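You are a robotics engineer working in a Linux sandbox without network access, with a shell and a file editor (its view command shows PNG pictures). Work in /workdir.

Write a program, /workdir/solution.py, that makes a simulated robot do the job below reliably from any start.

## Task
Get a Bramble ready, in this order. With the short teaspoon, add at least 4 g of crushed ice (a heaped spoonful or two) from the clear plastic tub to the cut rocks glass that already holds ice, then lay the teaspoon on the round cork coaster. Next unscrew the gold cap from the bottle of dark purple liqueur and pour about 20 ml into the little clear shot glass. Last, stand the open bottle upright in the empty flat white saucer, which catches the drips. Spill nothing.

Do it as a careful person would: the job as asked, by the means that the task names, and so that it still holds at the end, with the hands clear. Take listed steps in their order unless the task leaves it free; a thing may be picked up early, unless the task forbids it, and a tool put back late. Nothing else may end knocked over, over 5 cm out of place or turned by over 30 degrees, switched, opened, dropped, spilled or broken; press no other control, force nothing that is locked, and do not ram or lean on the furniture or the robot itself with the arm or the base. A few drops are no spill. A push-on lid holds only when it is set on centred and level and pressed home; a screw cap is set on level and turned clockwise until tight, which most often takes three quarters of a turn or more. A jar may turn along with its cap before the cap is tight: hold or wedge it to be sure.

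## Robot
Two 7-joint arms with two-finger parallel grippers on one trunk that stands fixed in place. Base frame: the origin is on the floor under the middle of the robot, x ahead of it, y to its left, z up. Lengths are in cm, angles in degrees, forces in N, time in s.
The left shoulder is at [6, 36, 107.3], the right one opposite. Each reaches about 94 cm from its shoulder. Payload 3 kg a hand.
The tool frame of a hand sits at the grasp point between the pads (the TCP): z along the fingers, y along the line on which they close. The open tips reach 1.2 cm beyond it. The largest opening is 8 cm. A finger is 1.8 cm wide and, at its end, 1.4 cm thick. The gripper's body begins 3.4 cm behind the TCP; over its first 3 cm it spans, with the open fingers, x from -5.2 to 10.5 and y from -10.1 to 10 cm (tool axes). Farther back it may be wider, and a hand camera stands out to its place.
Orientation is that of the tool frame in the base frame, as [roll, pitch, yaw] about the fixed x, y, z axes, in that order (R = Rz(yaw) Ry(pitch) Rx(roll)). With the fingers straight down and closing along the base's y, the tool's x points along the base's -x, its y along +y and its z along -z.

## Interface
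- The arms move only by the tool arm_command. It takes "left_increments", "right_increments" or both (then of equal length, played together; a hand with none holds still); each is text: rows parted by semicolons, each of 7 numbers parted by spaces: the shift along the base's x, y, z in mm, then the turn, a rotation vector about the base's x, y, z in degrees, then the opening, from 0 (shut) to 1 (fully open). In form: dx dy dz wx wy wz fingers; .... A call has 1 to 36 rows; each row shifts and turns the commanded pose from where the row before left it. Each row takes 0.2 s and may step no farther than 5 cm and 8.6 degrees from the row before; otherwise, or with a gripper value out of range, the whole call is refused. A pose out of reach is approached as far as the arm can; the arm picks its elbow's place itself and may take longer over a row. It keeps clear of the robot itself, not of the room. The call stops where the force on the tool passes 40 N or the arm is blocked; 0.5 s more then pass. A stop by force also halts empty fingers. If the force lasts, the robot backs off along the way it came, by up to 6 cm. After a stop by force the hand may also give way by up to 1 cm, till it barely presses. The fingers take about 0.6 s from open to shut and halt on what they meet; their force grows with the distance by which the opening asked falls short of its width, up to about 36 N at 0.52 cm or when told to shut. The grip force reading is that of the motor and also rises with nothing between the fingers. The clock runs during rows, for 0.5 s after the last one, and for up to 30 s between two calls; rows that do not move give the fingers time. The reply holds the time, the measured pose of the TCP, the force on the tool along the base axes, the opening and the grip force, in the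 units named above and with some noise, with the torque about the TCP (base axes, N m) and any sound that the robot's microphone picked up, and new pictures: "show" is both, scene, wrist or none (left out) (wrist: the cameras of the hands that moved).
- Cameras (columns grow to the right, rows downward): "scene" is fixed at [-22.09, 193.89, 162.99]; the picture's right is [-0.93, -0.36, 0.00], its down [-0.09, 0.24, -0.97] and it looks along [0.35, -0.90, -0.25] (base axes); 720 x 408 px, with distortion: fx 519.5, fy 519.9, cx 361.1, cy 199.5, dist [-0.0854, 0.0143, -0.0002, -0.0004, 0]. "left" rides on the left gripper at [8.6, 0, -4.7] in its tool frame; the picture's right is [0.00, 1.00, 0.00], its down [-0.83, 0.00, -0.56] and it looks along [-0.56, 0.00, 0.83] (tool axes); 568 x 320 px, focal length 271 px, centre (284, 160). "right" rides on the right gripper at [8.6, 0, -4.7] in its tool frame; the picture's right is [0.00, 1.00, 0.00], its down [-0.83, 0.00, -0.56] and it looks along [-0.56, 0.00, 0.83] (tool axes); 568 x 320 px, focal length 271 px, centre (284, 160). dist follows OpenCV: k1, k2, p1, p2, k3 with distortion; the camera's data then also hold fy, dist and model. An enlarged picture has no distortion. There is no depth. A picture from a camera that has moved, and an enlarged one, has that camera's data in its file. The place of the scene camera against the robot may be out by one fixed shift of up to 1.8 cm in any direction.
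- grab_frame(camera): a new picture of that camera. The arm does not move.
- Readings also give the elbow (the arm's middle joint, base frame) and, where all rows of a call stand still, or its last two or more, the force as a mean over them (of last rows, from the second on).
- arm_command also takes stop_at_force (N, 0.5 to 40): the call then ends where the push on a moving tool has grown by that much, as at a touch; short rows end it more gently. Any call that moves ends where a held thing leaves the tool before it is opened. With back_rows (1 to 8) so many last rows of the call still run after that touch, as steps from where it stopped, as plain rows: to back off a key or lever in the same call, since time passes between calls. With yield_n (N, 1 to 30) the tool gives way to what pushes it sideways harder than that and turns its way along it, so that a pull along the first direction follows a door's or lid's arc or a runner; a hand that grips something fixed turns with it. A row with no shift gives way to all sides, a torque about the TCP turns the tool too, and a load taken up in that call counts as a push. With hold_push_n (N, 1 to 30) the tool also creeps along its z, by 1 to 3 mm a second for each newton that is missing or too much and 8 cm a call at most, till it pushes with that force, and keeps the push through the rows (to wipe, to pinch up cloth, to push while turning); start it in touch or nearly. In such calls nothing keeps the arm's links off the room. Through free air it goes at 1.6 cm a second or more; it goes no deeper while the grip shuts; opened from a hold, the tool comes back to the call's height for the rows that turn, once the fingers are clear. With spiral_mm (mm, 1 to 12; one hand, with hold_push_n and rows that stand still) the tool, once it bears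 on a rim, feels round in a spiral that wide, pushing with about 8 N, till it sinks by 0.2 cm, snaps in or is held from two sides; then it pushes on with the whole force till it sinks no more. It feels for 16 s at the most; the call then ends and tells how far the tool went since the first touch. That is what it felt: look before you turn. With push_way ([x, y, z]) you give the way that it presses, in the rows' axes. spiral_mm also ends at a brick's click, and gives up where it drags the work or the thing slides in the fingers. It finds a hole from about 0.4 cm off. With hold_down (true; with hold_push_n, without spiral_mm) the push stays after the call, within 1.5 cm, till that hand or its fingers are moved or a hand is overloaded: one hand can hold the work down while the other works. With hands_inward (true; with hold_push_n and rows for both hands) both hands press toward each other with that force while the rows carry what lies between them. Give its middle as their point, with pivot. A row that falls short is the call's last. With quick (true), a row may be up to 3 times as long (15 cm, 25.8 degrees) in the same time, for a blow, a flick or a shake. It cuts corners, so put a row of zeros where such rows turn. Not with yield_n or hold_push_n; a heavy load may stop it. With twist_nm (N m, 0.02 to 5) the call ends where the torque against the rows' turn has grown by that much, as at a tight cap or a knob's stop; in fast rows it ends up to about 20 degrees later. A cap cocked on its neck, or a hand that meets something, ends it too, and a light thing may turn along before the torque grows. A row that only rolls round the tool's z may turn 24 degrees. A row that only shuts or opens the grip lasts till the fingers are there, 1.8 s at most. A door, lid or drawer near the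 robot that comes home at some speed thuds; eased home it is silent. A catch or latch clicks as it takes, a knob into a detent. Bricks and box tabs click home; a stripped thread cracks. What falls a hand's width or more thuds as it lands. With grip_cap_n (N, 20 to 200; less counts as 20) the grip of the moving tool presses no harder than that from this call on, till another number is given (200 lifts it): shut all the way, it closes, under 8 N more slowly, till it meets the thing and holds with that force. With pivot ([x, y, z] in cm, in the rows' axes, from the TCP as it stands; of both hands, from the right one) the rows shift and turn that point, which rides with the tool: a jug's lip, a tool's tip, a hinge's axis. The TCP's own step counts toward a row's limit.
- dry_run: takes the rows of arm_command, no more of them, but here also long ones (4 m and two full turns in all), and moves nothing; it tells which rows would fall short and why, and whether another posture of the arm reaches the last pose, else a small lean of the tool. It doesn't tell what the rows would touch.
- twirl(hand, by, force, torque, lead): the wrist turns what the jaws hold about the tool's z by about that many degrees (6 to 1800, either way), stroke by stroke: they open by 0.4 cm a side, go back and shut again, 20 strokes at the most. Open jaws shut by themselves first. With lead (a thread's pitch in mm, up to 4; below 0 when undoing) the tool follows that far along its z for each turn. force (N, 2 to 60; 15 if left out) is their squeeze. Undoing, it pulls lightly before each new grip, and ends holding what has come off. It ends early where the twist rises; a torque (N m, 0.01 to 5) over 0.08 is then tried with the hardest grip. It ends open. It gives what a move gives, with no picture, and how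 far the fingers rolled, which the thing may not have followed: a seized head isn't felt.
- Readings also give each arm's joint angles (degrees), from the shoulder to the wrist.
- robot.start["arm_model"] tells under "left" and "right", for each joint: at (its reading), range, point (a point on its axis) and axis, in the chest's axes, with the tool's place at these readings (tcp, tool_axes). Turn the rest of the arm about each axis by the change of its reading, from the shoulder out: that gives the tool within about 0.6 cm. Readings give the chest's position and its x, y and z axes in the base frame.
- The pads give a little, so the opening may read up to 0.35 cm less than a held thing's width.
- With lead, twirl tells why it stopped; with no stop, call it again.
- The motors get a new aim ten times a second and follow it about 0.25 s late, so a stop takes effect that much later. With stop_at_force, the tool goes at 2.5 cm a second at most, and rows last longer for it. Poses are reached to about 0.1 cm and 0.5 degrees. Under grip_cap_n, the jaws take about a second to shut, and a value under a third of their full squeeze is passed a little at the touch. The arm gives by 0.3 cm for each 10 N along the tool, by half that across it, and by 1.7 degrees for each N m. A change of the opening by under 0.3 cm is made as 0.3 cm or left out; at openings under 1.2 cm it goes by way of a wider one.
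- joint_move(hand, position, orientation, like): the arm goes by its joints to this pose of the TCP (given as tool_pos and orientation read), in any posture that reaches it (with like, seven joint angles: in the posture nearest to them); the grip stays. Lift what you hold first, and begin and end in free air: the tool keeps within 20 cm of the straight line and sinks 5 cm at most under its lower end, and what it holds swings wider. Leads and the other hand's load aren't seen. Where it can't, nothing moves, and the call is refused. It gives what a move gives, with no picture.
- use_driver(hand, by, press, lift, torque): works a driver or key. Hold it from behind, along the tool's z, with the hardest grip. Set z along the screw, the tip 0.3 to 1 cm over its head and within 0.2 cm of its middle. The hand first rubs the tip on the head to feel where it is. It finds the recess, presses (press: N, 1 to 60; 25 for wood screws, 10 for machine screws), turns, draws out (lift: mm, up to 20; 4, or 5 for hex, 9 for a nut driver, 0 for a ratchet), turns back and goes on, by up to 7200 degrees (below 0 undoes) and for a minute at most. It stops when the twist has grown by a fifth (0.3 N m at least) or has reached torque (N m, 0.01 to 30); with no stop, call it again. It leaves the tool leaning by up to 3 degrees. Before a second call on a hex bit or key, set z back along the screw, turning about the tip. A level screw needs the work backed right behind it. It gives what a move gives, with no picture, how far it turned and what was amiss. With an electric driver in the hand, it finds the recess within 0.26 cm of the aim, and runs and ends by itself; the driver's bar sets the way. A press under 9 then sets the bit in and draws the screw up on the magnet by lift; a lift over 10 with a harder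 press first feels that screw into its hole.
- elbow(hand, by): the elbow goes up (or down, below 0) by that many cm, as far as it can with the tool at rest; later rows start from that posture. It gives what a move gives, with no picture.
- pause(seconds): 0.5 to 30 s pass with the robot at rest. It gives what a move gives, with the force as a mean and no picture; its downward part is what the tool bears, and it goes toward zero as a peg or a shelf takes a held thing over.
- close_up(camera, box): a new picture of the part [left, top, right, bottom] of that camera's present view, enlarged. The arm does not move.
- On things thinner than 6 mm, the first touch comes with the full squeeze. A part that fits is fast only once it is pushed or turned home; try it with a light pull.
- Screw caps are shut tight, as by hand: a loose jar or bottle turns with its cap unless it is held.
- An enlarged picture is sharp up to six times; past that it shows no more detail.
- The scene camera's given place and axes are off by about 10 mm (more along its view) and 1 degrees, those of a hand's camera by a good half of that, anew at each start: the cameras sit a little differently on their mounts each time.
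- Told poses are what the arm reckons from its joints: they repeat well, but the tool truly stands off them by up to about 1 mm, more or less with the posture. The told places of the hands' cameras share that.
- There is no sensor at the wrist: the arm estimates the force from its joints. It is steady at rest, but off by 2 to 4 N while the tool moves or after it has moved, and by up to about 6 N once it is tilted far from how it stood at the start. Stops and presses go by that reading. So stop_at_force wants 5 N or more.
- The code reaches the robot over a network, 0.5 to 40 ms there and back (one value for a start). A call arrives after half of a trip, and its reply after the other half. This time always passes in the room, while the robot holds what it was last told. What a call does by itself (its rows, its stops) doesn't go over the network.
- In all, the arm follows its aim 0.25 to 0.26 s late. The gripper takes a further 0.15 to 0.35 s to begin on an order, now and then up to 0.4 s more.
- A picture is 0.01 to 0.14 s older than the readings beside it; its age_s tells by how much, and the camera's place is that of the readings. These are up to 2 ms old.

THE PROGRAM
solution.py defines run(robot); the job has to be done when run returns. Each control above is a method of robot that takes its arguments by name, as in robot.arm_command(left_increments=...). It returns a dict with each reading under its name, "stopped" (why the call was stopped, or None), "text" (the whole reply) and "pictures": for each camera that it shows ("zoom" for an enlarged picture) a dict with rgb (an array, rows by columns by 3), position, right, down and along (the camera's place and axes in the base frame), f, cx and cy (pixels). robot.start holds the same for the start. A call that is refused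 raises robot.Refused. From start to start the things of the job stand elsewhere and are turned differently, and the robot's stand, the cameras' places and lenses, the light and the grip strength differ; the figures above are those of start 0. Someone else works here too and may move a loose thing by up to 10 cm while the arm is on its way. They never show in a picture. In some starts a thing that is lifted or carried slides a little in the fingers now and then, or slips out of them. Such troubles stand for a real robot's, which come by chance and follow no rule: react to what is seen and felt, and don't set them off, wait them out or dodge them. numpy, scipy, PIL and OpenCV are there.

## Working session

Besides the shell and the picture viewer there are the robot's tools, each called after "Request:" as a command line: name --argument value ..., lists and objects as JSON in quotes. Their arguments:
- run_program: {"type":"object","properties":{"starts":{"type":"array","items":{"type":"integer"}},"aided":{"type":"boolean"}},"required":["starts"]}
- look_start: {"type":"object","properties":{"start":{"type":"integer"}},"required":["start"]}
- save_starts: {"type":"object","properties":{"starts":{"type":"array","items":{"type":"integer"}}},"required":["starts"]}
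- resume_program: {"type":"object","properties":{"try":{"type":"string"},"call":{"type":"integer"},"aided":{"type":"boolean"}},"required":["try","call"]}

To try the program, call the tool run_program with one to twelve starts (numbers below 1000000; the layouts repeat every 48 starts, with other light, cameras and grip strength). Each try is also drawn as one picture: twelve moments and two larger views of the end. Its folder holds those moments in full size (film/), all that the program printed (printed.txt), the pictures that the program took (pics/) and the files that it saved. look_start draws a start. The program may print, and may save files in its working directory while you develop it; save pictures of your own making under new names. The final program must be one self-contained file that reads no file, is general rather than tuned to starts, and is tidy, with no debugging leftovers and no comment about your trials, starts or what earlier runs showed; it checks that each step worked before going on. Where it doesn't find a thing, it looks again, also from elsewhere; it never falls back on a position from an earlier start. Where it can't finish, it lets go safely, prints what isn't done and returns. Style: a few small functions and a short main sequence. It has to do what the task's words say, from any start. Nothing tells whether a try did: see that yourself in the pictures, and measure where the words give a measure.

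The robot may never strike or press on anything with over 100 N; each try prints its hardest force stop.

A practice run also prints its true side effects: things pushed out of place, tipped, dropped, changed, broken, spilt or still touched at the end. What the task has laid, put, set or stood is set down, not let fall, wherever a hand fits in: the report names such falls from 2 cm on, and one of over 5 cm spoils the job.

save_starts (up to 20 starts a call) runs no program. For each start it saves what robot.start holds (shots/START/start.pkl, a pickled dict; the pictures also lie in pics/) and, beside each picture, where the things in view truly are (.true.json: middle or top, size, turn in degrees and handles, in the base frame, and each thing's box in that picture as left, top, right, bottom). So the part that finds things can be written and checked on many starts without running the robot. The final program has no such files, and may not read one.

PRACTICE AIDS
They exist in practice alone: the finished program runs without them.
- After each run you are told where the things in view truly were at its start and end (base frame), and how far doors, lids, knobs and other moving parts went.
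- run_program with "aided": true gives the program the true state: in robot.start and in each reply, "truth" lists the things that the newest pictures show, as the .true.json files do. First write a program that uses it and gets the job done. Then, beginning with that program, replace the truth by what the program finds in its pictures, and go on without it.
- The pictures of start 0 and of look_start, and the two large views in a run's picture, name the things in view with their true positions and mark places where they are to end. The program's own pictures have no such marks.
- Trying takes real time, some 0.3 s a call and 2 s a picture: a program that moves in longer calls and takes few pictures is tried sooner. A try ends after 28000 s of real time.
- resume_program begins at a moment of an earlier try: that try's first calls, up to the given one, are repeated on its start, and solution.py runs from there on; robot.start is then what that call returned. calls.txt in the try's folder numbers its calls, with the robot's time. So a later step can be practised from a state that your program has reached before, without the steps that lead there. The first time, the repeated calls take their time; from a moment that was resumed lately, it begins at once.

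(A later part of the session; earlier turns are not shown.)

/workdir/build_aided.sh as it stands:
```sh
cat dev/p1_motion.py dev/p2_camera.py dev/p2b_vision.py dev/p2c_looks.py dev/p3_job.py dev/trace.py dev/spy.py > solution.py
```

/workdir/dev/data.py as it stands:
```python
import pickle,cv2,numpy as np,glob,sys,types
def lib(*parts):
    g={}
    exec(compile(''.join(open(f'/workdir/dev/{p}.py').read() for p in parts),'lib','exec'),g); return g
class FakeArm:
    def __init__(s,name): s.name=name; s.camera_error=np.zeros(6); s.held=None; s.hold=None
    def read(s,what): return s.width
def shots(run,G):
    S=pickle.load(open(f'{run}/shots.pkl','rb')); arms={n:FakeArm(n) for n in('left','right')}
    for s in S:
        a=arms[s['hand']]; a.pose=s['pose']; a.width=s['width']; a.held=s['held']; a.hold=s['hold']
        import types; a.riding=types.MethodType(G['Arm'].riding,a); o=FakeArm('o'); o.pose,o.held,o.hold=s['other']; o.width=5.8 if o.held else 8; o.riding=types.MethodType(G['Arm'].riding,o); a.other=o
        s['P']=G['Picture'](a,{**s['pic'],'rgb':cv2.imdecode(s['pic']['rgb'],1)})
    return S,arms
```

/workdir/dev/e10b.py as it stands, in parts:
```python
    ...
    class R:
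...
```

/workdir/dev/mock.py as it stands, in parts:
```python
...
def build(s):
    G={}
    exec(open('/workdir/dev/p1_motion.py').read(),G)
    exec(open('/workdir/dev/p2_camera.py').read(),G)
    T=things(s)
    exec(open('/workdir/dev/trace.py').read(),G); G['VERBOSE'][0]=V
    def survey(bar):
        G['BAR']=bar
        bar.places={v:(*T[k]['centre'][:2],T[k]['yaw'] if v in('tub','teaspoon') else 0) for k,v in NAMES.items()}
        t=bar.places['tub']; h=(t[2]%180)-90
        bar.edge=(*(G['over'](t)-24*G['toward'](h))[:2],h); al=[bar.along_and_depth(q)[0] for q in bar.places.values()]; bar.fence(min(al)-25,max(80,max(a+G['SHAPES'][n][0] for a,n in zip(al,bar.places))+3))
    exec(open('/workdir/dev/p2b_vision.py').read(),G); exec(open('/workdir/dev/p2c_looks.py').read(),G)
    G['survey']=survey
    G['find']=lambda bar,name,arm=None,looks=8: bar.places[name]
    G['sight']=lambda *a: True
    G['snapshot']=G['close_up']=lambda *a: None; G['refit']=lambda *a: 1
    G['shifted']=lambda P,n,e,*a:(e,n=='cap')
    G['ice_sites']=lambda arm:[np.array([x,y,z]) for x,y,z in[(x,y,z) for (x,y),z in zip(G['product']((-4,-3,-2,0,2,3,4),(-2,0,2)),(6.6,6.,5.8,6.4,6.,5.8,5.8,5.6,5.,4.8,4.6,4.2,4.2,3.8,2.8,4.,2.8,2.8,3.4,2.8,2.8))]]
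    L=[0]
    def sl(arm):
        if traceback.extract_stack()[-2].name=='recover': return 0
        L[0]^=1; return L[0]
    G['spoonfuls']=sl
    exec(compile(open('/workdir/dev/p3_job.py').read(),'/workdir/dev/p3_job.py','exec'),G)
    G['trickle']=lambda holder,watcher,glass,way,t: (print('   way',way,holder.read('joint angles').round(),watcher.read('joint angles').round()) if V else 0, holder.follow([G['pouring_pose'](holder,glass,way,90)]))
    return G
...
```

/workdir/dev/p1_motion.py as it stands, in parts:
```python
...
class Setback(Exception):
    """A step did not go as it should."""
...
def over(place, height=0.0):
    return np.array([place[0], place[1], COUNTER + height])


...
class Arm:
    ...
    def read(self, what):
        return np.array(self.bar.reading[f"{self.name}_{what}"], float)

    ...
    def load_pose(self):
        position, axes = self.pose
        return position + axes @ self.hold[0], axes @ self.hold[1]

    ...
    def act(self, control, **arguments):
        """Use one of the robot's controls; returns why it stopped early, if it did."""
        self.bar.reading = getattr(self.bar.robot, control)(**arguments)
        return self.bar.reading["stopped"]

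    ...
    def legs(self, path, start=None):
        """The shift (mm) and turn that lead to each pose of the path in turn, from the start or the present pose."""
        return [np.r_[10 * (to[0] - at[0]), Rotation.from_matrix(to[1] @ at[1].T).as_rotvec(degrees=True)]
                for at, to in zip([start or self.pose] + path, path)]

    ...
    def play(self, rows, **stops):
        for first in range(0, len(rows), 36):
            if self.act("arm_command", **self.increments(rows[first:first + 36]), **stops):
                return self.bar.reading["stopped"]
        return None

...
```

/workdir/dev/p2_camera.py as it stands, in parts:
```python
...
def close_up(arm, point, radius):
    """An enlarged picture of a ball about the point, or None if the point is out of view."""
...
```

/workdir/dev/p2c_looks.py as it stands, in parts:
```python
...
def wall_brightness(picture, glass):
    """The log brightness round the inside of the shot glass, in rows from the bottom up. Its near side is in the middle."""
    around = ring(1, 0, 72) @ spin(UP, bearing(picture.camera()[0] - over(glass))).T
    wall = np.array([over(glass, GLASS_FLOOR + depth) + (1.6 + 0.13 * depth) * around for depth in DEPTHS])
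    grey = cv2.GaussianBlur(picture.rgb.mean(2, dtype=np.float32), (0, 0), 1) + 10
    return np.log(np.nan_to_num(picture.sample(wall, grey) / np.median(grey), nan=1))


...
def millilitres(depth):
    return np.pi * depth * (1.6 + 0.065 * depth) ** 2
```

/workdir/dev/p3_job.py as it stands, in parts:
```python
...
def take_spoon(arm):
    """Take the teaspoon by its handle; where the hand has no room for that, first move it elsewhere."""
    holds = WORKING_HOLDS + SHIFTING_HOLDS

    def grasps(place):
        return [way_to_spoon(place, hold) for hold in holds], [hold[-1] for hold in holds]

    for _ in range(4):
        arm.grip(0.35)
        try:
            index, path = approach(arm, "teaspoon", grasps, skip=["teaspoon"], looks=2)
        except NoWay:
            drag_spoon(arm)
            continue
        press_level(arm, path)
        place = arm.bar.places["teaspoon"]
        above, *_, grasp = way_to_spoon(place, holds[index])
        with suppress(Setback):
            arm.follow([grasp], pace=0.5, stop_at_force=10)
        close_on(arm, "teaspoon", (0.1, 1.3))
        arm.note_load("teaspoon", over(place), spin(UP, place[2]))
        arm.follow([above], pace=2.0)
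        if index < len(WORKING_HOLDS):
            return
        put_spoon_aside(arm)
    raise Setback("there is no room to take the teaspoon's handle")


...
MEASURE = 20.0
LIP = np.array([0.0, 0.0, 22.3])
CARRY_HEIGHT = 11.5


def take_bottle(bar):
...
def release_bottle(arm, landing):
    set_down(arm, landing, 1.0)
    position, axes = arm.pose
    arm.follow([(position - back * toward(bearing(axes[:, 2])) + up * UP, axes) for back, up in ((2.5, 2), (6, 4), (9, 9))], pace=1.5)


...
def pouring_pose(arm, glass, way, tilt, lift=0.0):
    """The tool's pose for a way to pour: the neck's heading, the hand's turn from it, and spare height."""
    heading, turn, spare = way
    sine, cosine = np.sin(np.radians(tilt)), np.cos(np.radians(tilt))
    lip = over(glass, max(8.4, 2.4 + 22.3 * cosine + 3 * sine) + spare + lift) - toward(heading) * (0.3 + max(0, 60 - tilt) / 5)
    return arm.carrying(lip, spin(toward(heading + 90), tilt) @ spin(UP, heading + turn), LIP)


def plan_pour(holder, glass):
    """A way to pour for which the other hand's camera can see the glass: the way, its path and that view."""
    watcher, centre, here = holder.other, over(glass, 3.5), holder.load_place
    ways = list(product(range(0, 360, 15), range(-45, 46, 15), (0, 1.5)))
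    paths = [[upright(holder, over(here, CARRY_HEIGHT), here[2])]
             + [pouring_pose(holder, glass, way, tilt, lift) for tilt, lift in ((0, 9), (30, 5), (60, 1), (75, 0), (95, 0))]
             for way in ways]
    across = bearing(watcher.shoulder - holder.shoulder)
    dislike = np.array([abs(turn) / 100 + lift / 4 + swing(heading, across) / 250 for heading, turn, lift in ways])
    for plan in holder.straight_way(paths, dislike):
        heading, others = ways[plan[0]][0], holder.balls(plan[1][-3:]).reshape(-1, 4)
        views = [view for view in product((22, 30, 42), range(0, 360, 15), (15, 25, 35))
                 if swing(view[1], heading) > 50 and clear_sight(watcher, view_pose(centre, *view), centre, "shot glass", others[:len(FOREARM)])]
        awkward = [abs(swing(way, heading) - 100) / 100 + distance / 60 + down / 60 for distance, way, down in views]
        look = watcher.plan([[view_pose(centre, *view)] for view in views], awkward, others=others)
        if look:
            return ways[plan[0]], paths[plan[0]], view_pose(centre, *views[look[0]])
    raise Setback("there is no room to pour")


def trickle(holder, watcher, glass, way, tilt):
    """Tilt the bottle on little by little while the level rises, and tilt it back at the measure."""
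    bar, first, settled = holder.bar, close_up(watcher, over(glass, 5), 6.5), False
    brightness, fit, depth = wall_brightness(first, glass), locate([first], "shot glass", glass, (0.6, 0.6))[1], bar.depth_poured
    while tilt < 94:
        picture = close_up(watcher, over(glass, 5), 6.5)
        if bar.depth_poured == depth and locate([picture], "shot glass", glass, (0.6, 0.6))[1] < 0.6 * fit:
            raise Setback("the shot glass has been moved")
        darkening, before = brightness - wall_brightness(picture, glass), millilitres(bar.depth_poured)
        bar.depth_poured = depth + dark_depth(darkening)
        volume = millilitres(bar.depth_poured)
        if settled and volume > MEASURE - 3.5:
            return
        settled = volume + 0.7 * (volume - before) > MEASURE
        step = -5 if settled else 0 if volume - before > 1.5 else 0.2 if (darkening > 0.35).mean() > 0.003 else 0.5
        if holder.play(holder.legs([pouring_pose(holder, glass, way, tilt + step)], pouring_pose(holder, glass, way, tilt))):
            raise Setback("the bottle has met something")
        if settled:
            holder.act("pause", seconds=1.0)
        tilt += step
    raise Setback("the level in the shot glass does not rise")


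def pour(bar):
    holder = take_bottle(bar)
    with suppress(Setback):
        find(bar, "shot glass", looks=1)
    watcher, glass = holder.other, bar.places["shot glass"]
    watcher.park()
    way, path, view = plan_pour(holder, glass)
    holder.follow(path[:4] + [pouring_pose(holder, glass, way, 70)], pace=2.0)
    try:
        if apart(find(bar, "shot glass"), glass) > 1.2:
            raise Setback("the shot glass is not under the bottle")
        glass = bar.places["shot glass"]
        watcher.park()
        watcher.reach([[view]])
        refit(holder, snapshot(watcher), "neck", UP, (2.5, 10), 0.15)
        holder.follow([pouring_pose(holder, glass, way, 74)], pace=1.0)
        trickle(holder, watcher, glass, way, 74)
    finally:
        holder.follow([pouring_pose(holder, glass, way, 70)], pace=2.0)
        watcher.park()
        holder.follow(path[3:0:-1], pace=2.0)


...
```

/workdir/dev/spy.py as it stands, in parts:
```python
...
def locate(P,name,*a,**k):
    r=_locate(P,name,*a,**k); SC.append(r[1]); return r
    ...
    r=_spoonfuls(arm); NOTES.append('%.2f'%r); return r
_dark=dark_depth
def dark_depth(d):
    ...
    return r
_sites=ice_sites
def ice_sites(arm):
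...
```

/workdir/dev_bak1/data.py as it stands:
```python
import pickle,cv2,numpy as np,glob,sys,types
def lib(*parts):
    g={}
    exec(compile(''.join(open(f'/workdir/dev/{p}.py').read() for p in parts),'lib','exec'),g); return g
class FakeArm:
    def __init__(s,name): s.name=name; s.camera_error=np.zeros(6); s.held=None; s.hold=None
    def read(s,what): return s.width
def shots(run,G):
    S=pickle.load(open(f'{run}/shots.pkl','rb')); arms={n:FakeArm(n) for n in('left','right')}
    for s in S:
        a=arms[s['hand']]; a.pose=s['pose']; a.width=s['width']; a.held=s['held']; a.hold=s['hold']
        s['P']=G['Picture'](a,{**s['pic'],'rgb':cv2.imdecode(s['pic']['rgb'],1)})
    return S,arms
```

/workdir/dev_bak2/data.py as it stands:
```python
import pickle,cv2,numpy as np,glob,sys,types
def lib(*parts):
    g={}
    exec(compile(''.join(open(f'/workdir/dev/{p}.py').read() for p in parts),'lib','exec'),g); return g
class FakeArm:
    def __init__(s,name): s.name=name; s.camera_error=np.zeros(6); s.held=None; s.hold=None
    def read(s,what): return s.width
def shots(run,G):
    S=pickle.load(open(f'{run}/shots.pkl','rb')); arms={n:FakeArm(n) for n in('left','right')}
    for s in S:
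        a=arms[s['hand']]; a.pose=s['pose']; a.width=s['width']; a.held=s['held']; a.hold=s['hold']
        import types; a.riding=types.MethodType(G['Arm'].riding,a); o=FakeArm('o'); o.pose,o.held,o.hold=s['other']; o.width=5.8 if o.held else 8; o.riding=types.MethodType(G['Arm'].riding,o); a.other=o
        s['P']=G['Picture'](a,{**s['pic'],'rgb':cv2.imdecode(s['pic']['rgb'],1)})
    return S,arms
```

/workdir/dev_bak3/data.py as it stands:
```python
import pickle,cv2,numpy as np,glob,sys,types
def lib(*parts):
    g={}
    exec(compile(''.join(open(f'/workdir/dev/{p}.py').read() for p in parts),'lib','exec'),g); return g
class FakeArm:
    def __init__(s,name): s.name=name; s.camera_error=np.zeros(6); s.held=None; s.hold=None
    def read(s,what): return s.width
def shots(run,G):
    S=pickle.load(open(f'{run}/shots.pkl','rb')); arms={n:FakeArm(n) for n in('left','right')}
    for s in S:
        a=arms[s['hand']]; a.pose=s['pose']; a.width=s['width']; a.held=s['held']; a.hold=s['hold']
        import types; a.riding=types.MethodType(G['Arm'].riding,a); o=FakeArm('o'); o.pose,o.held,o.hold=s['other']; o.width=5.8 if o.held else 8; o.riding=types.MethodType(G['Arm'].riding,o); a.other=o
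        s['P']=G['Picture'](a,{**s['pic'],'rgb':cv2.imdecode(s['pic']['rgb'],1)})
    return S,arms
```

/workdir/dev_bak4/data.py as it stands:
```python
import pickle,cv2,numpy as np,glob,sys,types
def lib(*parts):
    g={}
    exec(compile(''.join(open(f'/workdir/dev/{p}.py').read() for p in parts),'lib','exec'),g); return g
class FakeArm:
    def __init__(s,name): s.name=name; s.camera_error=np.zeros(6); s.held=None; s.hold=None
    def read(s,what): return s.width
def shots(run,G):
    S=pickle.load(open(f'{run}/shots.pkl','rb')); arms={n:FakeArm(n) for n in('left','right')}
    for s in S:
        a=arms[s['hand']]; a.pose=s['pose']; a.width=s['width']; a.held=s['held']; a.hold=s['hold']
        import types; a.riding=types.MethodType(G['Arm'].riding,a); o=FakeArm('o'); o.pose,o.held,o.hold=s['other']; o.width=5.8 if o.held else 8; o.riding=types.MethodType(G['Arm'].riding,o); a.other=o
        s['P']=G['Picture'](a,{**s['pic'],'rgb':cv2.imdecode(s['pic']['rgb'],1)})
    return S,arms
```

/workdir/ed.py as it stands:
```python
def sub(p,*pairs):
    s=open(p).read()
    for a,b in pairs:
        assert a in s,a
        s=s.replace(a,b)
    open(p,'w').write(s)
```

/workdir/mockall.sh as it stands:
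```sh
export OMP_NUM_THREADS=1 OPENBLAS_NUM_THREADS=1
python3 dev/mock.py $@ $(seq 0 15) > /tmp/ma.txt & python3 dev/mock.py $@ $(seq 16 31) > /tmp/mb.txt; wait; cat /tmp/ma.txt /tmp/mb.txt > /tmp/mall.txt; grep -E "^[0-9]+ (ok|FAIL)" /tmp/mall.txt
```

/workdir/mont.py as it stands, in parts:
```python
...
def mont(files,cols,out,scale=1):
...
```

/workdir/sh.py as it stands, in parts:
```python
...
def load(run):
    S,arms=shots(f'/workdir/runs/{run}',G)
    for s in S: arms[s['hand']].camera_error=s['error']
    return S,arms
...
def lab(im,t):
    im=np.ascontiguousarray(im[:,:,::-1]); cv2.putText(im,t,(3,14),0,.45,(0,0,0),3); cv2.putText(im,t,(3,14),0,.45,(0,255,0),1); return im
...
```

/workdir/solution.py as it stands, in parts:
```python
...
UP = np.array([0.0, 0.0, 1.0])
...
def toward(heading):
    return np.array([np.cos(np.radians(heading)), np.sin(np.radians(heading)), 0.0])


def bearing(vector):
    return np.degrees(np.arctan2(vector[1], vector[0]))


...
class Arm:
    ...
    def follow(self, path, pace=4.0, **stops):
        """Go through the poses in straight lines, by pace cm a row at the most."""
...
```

View /workdir/v/a.png

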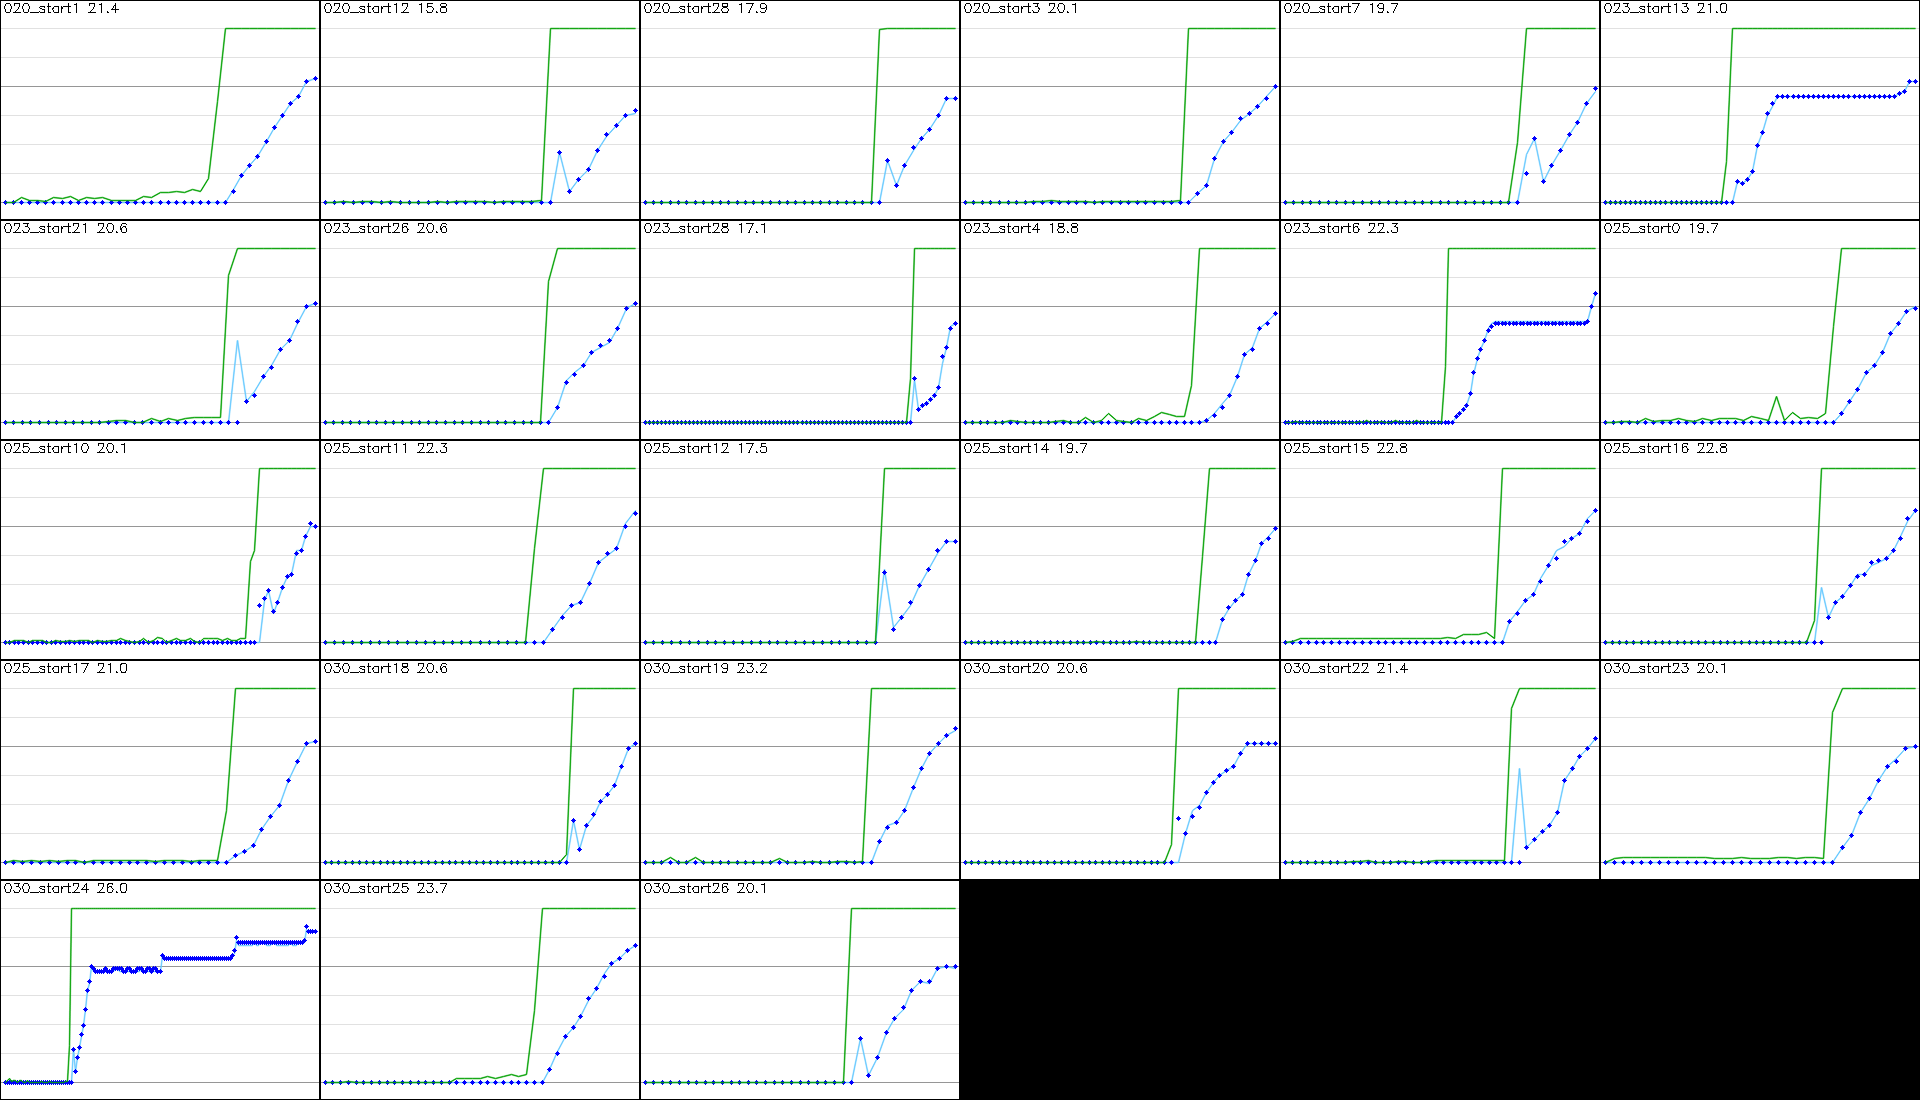

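```bash
cd /workdir; cat > t84.py <<'E'
from sh import *
import pickle
D=pickle.load(open('v/pours.pkl','rb'))
def tilt(s):
    (p,R),_,hold=s['other']; return np.degrees(np.arccos((R@hold[1])[2,2]))
for run,(g0,g) in D.items():
    S,_=load(run); T=[s for s in S if s['tag']=='trickle']
    if len(T)>200: continue
    W=[wall_brightness(s['P'],g) for s in T]; warn=np.array([((W[0]-w)>.35).mean() for w in W]); t=np.array([tilt(s) for s in T]); i=np.argmax(warn>.1); j=np.argmax(warn>.003)
    print(run,'%.1f +%.1f +%.1f'%(t[j],t[i]-t[j],t.max()-t[i]),i-j,'%.2f'%warn[-1],'dt %.2f'%np.median(np.diff([s['time'] for s in T[i:]])),end=' | ')
E
python3 t84.py; grep -n "trickle\|dark" dev/mock.py
```

```text
020_start1 85.8 +0.4 +0.8 2 0.56 dt 0.80 | 020_start12 85.4 +0.0 +0.6 1 0.58 dt 0.75 | 020_start28 86.0 +0.5 +0.4 2 0.59 dt 0.80 | 020_start3 86.5 +0.0 +0.8 1 0.63 dt 0.80 | 020_start7 86.3 +0.4 +1.0 2 0.60 dt 0.80 | 023_start13 85.6 +0.4 +0.6 3 0.63 dt 0.75 | 023_start21 86.3 +0.4 +0.6 2 0.62 dt 0.80 | 023_start26 86.5 +0.0 +0.7 1 0.67 dt 0.80 | 023_start28 86.9 +0.0 +0.9 2 0.55 dt 0.80 | 023_start4 85.3 +0.4 +1.0 2 0.55 dt 0.80 | 023_start6 84.6 +0.4 +1.1 3 0.69 dt 0.80 | 025_start0 86.9 +0.4 +0.5 2 0.67 dt 0.80 | 025_start10 85.7 +0.4 +1.0 3 0.65 dt 0.80 | 025_start11 84.6 +0.6 +0.9 2 0.64 dt 0.80 | 025_start12 86.9 +0.0 +0.6 1 0.65 dt 0.70 | 025_start14 84.9 +0.4 +0.6 3 0.61 dt 0.70 | 025_start15 87.6 +0.1 +1.0 2 0.65 dt 0.80 | 025_start16 88.2 +0.0 +0.9 0 0.68 dt 0.80 | 025_start17 86.0 +-0.1 +1.0 1 0.69 dt 0.80 | 030_start18 91.1 +0.3 +0.6 1 0.65 dt 0.75 | 030_start19 86.8 +-0.1 +0.9 1 0.70 dt 0.80 | 030_start20 86.7 +0.0 +0.7 1 0.62 dt 0.80 | 030_start22 88.4 +0.0 +1.3 1 0.70 dt 0.80 | 030_start23 85.6 +0.6 +0.0 2 0.63 dt 0.80 | 030_start24 85.1 +0.4 +1.0 3 0.59 dt 0.80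 | 030_start25 86.8 +0.4 +0.4 2 0.71 dt 0.80 | 030_start26 85.4 +0.7 +0.0 2 0.64 dt 0.80 | 31:    G['trickle']=lambda holder,watcher,glass,way,t: (print('   way',way,holder.read('joint angles').round(),watcher.read('joint angles').round()) if V else 0, holder.follow([G['pouring_pose'](holder,glass,way,90)]))
```

```bash
cd /workdir; python3 - <<'E'
from ed import sub
s=open('dev/p3_job.py').read()
a=s.index('def trickle'); b=s.index('def pour(bar)')
s=s[:a]+'''def trickle(holder, watcher, glass, way, tilt):
    """Tilt the bottle on little by little while the level rises, and tilt it back at the measure."""
    bar, first = holder.bar, close_up(watcher, over(glass, 5), 6.5)
    seen, fit = locate([first], "shot glass", glass, (0.9, 0.9))
    brightness, settled, limit = wall_brightness(first, seen), True, STEEPEST_TILT
    background = 0 if bar.depth_poured else brightness
    while tilt < limit:
        picture, before = close_up(watcher, over(glass, 5), 6.5), millilitres(bar.depth_poured)
        if limit == STEEPEST_TILT and locate([picture], "shot glass", seen, (0.6, 0.6))[1] < 0.6 * fit:
            raise Setback("the shot glass has been moved")
        wall = wall_brightness(picture, seen)
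        bar.depth_poured = min(liquid_depth(background - wall) or bar.depth_poured, bar.depth_poured + (9 if settled else 0.8))
        volume, darkened = millilitres(bar.depth_poured), np.mean(brightness - wall > 0.35)
        if settled and volume > MEASURE - 3:
            return
        if darkened > 0.1:
            limit = min(limit, tilt + 2.5)
        settled = volume + 0.7 * (volume - before) > MEASURE
        step = -5 if settled else 0 if volume - before > 1.5 else 0.2 if darkened > 0.003 else 0.5
        if holder.play(holder.legs([pouring_pose(holder, glass, way, tilt + step)], pouring_pose(holder, glass, way, tilt))):
            raise Setback("the bottle has met something")
        if settled:
            holder.act("pause", seconds=1.0)
        tilt += step
    raise Setback("the level in the shot glass does not rise")


'''+s[b:]
s=s.replace("CARRY_HEIGHT = 11.5\n","CARRY_HEIGHT = 11.5\nSTEEPEST_TILT = 100.0\n").replace("(75, 0), (95, 0))","(75, 0), (STEEPEST_TILT, 0))")
open('dev/p3_job.py','w').write(s)
s=open('dev/spy.py').read()
a=s.index('_dark=dark_depth'); b=s.index('_sites=ice_sites')
s=s[:a]+'''_dark=liquid_depth
def liquid_depth(d):
    r=_dark(d); w=(d>.35).mean(); A=[a for a in BAR[0].arms if a.held=='bottle'][0].load_pose[1]
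    if w>.003 and (r>0 or not NOTES or NOTES[-1][-2:]!=':0'): NOTES.append('%.1f:%.0f'%(np.degrees(np.arccos(A[2,2])),millilitres(r)))
    return r
'''+s[b:]
open('dev/spy.py','w').write(s)
E
cat dev/mock.py | head -60; grep -n "fell short\|Setback\|stand_bottle" runs/030_start23/log.txt runs/030_start23/printed.txt; tail -30 runs/030_start23/log.txt
```

```text
"""kinematic mock: python3 dev/mock.py starts..."""
import sys,time,traceback; sys.path.insert(0,'/workdir/dev')
import numpy as np
from scipy.spatial.transform import Rotation
from io_ import things,start
NAMES={'teaspoon':'teaspoon','ice tub':'tub','cut rocks glass':'rocks glass','spare coaster':'coaster','blackberry liqueur bottle':'bottle','shot glass':'shot glass','lemon slice dish':'saucer'}
def build(s):
    G={}
    exec(open('/workdir/dev/p1_motion.py').read(),G)
    exec(open('/workdir/dev/p2_camera.py').read(),G)
    T=things(s)
    exec(open('/workdir/dev/trace.py').read(),G); G['VERBOSE'][0]=V
    def survey(bar):
        G['BAR']=bar
        bar.places={v:(*T[k]['centre'][:2],T[k]['yaw'] if v in('tub','teaspoon') else 0) for k,v in NAMES.items()}
        t=bar.places['tub']; h=(t[2]%180)-90
        bar.edge=(*(G['over'](t)-24*G['toward'](h))[:2],h); al=[bar.along_and_depth(q)[0] for q in bar.places.values()]; bar.fence(min(al)-25,max(80,max(a+G['SHAPES'][n][0] for a,n in zip(al,bar.places))+3))
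    exec(open('/workdir/dev/p2b_vision.py').read(),G); exec(open('/workdir/dev/p2c_looks.py').read(),G)
    G['survey']=survey
    G['find']=lambda bar,name,arm=None,looks=8: bar.places[name]
    G['sight']=lambda *a: True
    G['snapshot']=G['close_up']=lambda *a: None; G['refit']=lambda *a: 1
    G['shifted']=lambda P,n,e,*a:(e,n=='cap')
    G['ice_sites']=lambda arm:[np.array([x,y,z]) for x,y,z in[(x,y,z) for (x,y),z in zip(G['product']((-4,-3,-2,0,2,3,4),(-2,0,2)),(6.6,6.,5.8,6.4,6.,5.8,5.8,5.6,5.,4.8,4.6,4.2,4.2,3.8,2.8,4.,2.8,2.8,3.4,2.8,2.8))]]
    L=[0]
    def sl(arm):
        if traceback.extract_stack()[-2].name=='recover': return 0
        L[0]^=1; return L[0]
    G['spoonfuls']=sl
    exec(compile(open('/workdir/dev/p3_job.py').read(),'/workdir/dev/p3_job.py','exec'),G)
    G['trickle']=lambda holder,watcher,glass,way,t: (print('   way',way,holder.read('joint angles').round(),watcher.read('joint angles').round()) if V else 0, holder.follow([G['pouring_pose'](holder,glass,way,90)]))
    return G
class Robot:
    class Refused(Exception): pass
    def __init__(s,k,G):
        s.start=start(k); s.G=G; s.r={a:b for a,b in s.start.items() if a!='pictures'}; s.r['stopped']=None
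        s.L={h:G['Linkage'](s.start,h) for h in('left','right')}
    def set(s,h,q):
        p,R,_,_=s.L[h].forward(q[None]); s.r=dict(s.r)
        s.r[h+'_joint angles']=q; s.r[h+'_tool_pos']=p[0]; s.r[h+'_orientation']=Rotation.from_matrix(R[0]).as_euler('xyz',degrees=True)
    def arm_command(s,left_increments=None,right_increments=None,**kw):
        h='left' if left_increments else 'right'
        rows=np.array([[float(v) for v in r.split()] for r in (left_increments or right_increments).split(';')])
        p=np.array(s.r[h+'_tool_pos']); R=Rotation.from_euler('xyz',s.r[h+'_orientation'],degrees=True).as_matrix(); q=np.array(s.r[h+'_joint angles'])[None]
        for r in rows:
            assert np.linalg.norm(r[:3])<=50 and np.linalg.norm(r[3:6])<=8.6
            p=p+r[:3]/10; R=Rotation.from_rotvec(r[3:6],degrees=True).as_matrix()@R
            q,ok=s.L[h].solve(q,p[None],R[None],3,7)
        s.set(h,q[0]); o=rows[-1][6]; w=s.r[h+'_width']
        if o>0: s.r[h+'_width']=8*o
        elif w>7.9: s.r[h+'_width']=5.8
        elif abs(w-4.8)<.01: s.r[h+'_width']=2.7
        elif abs(w-2.8)<.01: s.r[h+'_width']=.6
        s.r['time']+=.5+.2*len(rows); return s.r
    def dry_run(s,left_increments=None,right_increments=None):
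        h='left' if left_increments else 'right'
        rows=np.array([[float(v) for v in r.split()] for r in (left_increments or right_increments).split(';')])
        p=np.array(s.r[h+'_tool_pos']); R=Rotation.from_euler('xyz',s.r[h+'_orientation'],degrees=True).as_matrix(); q=np.array(s.r[h+'_joint angles'])[None]
        for k,r in enumerate(rows):
            n=int(max(np.linalg.norm(r[:3])/25,np.linalg.norm(r[3:6])/6))+1
runs/030_start23/log.txt:41:== stand_bottle 347.0 call 273
runs/030_start23/log.txt:52:= stand_bottle 347-429 cpu 7
runs/030_start23/printed.txt:5:Setback: the right arm did not get there: it fell short.
  stop: arm_command stopped in row 16 (left hand): the force on the tool changed by as much as was asked; the commanded pose now lies on the row's line, as far along as the tool go t 169.6 ['lay_spoon', 'set_down', 'touch_down']
  sight teaspoon left True miss 0.2/2 ['0.62'] shot 30 t 172.0
  sight coaster left True miss 0.2/0 ['0.71'] shot 31 t 172.0
= lay_spoon 154-178 cpu 3
== uncap 177.6 call 132
  sight bottle right True miss 0.2/0 ['0.64'] shot 32 t 184.4
  sight bottle right True miss 0.2/0 ['0.68'] shot 33 t 185.7
  sight bottle right True miss 0.2/0 ['0.59', '0.39'] shot 34 t 186.7
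  stop: twirl it has come off its thread and is still held t 244.6 ['persist', 'persist', 'uncap']
= uncap 178-247 cpu 3 cap [-0.  0. -0.] 0.82
== put_cap_away 246.7 call 160
  stop: arm_command stopped in row 18 (left hand): the force on the tool changed by as much as was asked; the commanded pose now lies on the row's line, as far along as the tool go t 264.1 ['put_aside', 'set_down', 'touch_down']
= put_cap_away 247-270 cpu 1
== pour 270.4 call 173
  sight shot glass left True miss 0.0/0 ['0.68'] shot 37 t 296.4
  refit neck True off [-0.1 -0.  -0.1] -0 -> [-0.  -0.1 -0. ] 1 w 5.86 shot 38 0.60
= pour 270-347 cpu 10 85.6:0 86.2:5 86.2:11 86.2:13 86.2:15 86.2:16 86.2:18 86.2:20 81.2:19
== stand_bottle 347.0 call 273
  sight saucer left True miss 0.2/0 ['0.71'] shot 74 t 357.8
  stop: arm_command stopped in row 18 (right hand): the force on the tool changed by as much as was asked; the commanded pose now lies on the row's line, as far along as the tool g t 363.0 ['release_bottle', 'set_down', 'touch_down']
  sight bottle right True miss 1.4/0 ['0.56', '0.56'] shot 75 t 387.6
  sight bottle right True miss 1.2/0 ['0.58', '0.58'] shot 76 t 392.6
  sight bottle right True miss 1.6/0 ['0.53', '0.43'] shot 77 t 394.0
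  sight bottle right True miss 1.2/0 ['0.52', '0.36'] shot 78 t 395.1
  sight saucer left True miss 0.4/0 ['0.66'] shot 79 t 407.7
  stop: arm_command stopped in row 19 (right hand): the force on the tool changed by as much as was asked; the commanded pose now lies on the row's line, as far along as the tool g t 413.5 ['release_bottle', 'set_down', 'touch_down']
  sight bottle right True miss 0.9/0 ['0.63'] shot 80 t 417.1
  sight saucer left True miss 0.4/0 ['0.38', '0.38'] shot 81 t 417.1
= stand_bottle 347-429 cpu 7
end 429 real 1134
```

```bash
cd /workdir; time bash mockall.sh
```

```text
0 ok 224 cpu 15 []
1 ok 256 cpu 20 []
2 ok 222 cpu 14 []
3 ok 241 cpu 20 []
4 ok 262 cpu 22 []
5 ok 258 cpu 23 []
6 ok 257 cpu 22 []
7 ok 265 cpu 24 []
8 ok 287 cpu 27 ['Setback: the left arm has no clear way.']
9 ok 261 cpu 23 []
10 ok 263 cpu 17 []
11 ok 228 cpu 12 []
12 ok 263 cpu 22 []
13 ok 224 cpu 12 []
14 ok 256 cpu 18 []
15 ok 225 cpu 13 []
16 ok 259 cpu 23 []
17 ok 254 cpu 19 []
18 ok 225 cpu 13 []
19 ok 222 cpu 13 []
20 ok 225 cpu 14 []
21 ok 225 cpu 17 []
22 ok 262 cpu 27 []
23 ok 223 cpu 15 []
24 ok 257 cpu 15 []
25 ok 224 cpu 16 []
26 ok 256 cpu 20 []
27 ok 225 cpu 15 []
28 ok 256 cpu 17 []
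29 ok 225 cpu 13 []
30 ok 226 cpu 16 []
31 ok 224 cpu 15 []
real	5m4.782s
user	9m19.036s
sys	0m6.606s
```

```bash
cd /workdir; sed -n 272,305p runs/030_start23/calls.txt | tr '\n' ';'; python3 - <<'E'
from sh import *
S,_=load('030_start23')
for i in (74,75,78,79,80,81):
    s=S[i]; print(i,s['hand'],s['pose'][0],s['q'],'other',s['other'][0][0],s['other'][0][1][:,2],s['truth']['bottle']['centre'],s['truth']['saucer']['centre'])
mont([lab(S[i]['P'].rgb[::-1,::-1],str(i)) for i in (74,75,78,79,80,81)],3,'v/a.png')
E
```

```text
272 343.9 s arm_command;273 347.0 s arm_command;274 347.4 s dry_run;275 352.1 s arm_command;276 356.3 s joint_move;277 356.3 s dry_run;278 357.8 s arm_command;279 357.8 s grab_frame;280 359.0 s arm_command;281 363.0 s arm_command;282 364.1 s arm_command;283 365.9 s arm_command;284 365.9 s dry_run;285 367.4 s arm_command;286 370.6 s joint_move;287 370.6 s dry_run;288 372.1 s arm_command;289 372.1 s dry_run;290 372.1 s dry_run;291 374.4 s arm_command;292 376.7 s joint_move;293 376.7 s dry_run;294 377.4 s arm_command;295 378.2 s joint_move;296 378.2 s dry_run;297 378.9 s arm_command;298 379.8 s joint_move;299 379.8 s dry_run;300 380.5 s arm_command;301 381.3 s joint_move;302 381.3 s dry_run;303 382.1 s arm_command;304 382.8 s arm_command;305 386.2 s joint_move;74 left [ 57.33 -19.71 109.74] [ 38.5  31.5  11.2  74.   -3.2  62.3 -11.5] other [ 61.83 -27.3  102.99] [-0.76  0.64 -0.06] [61.5, -27.0, 104.8] [61.5, -27.1, 90.9]
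75 right [ 56.68 -35.02 108.17] [-26.1  -2.5   4.6 141.7  95.1  83.5  40.4] other [ 40.43  60.07 132.  ] [-0.    0.01 -1.  ] [61.5, -27.0, 101.6] [61.5, -27.1, 90.9]
78 right [ 60.95 -28.2  104.26] [-14.6   5.7   4.3 137.5 104.7  76.3  35.4] other [ 40.39  60.09 132.  ] [-0.    0.01 -1.  ] [61.5, -27.0, 101.6] [61.5, -27.1, 90.9]
79 left [ 57.13 -19.57 109.68] [ 37.9  30.9  12.1  75.3  -3.8  61.6 -11. ] other [ 61.29 -27.11 102.81] [ 0.5   0.86 -0.03] [61.2, -27.4, 105.2] [61.5, -27.1, 90.9]
80 right [ 56.43 -34.86 108.31] [-19.9  -3.5  -1.3 142.5  95.4  82.5  40.9] other [ 57.15 -19.57 109.79] [ 0.11 -0.2  -0.97] [60.7, -27.6, 101.6] [61.5, -27.1, 90.9]
81 left [ 57.15 -19.57 109.79] [ 37.9  31.   12.1  75.   -3.8  61.7 -11. ] other [ 56.43 -34.86 108.31] [ 0.5   0.86 -0.04] [60.7, -27.6, 101.6] [61.5, -27.1, 90.9]
```

View /workdir/v/a.png

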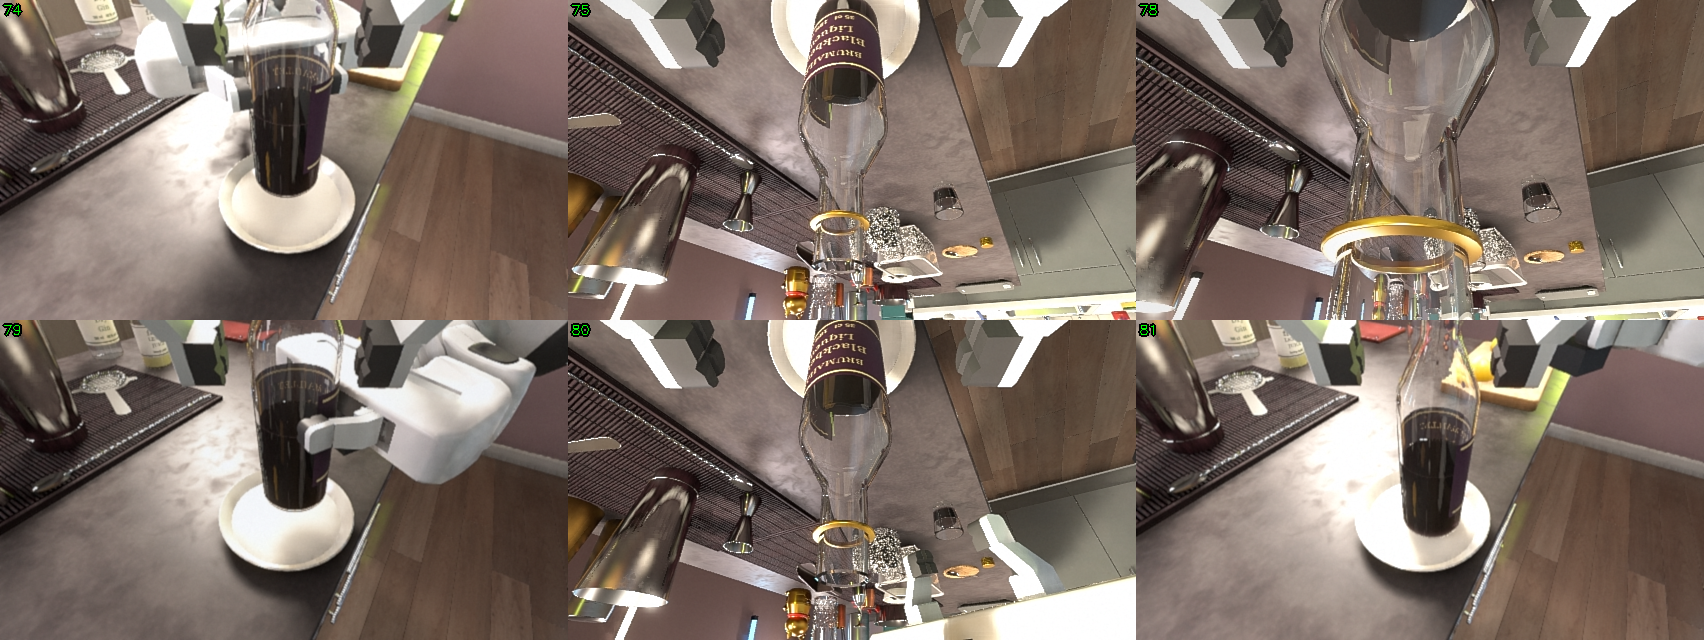

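```bash
cd /workdir; python3 - <<'E'
from ed import sub
sub('dev/p3_job.py',("""    arm.follow([(position - back * toward(bearing(axes[:, 2])) + up * UP, axes) for back, up in ((2.5, 2), (6, 4), (9, 9))], pace=1.5)
""","""    with suppress(Setback):
        arm.follow([(position - back * toward(bearing(axes[:, 2])) + up * UP, axes) for back, up in ((2.5, 2), (6, 4), (9, 9))], pace=1.5)
"""))
E
bash build_aided.sh; python3 -c "import ast;ast.parse(open('solution.py').read())"
```

```text
(no output)
```

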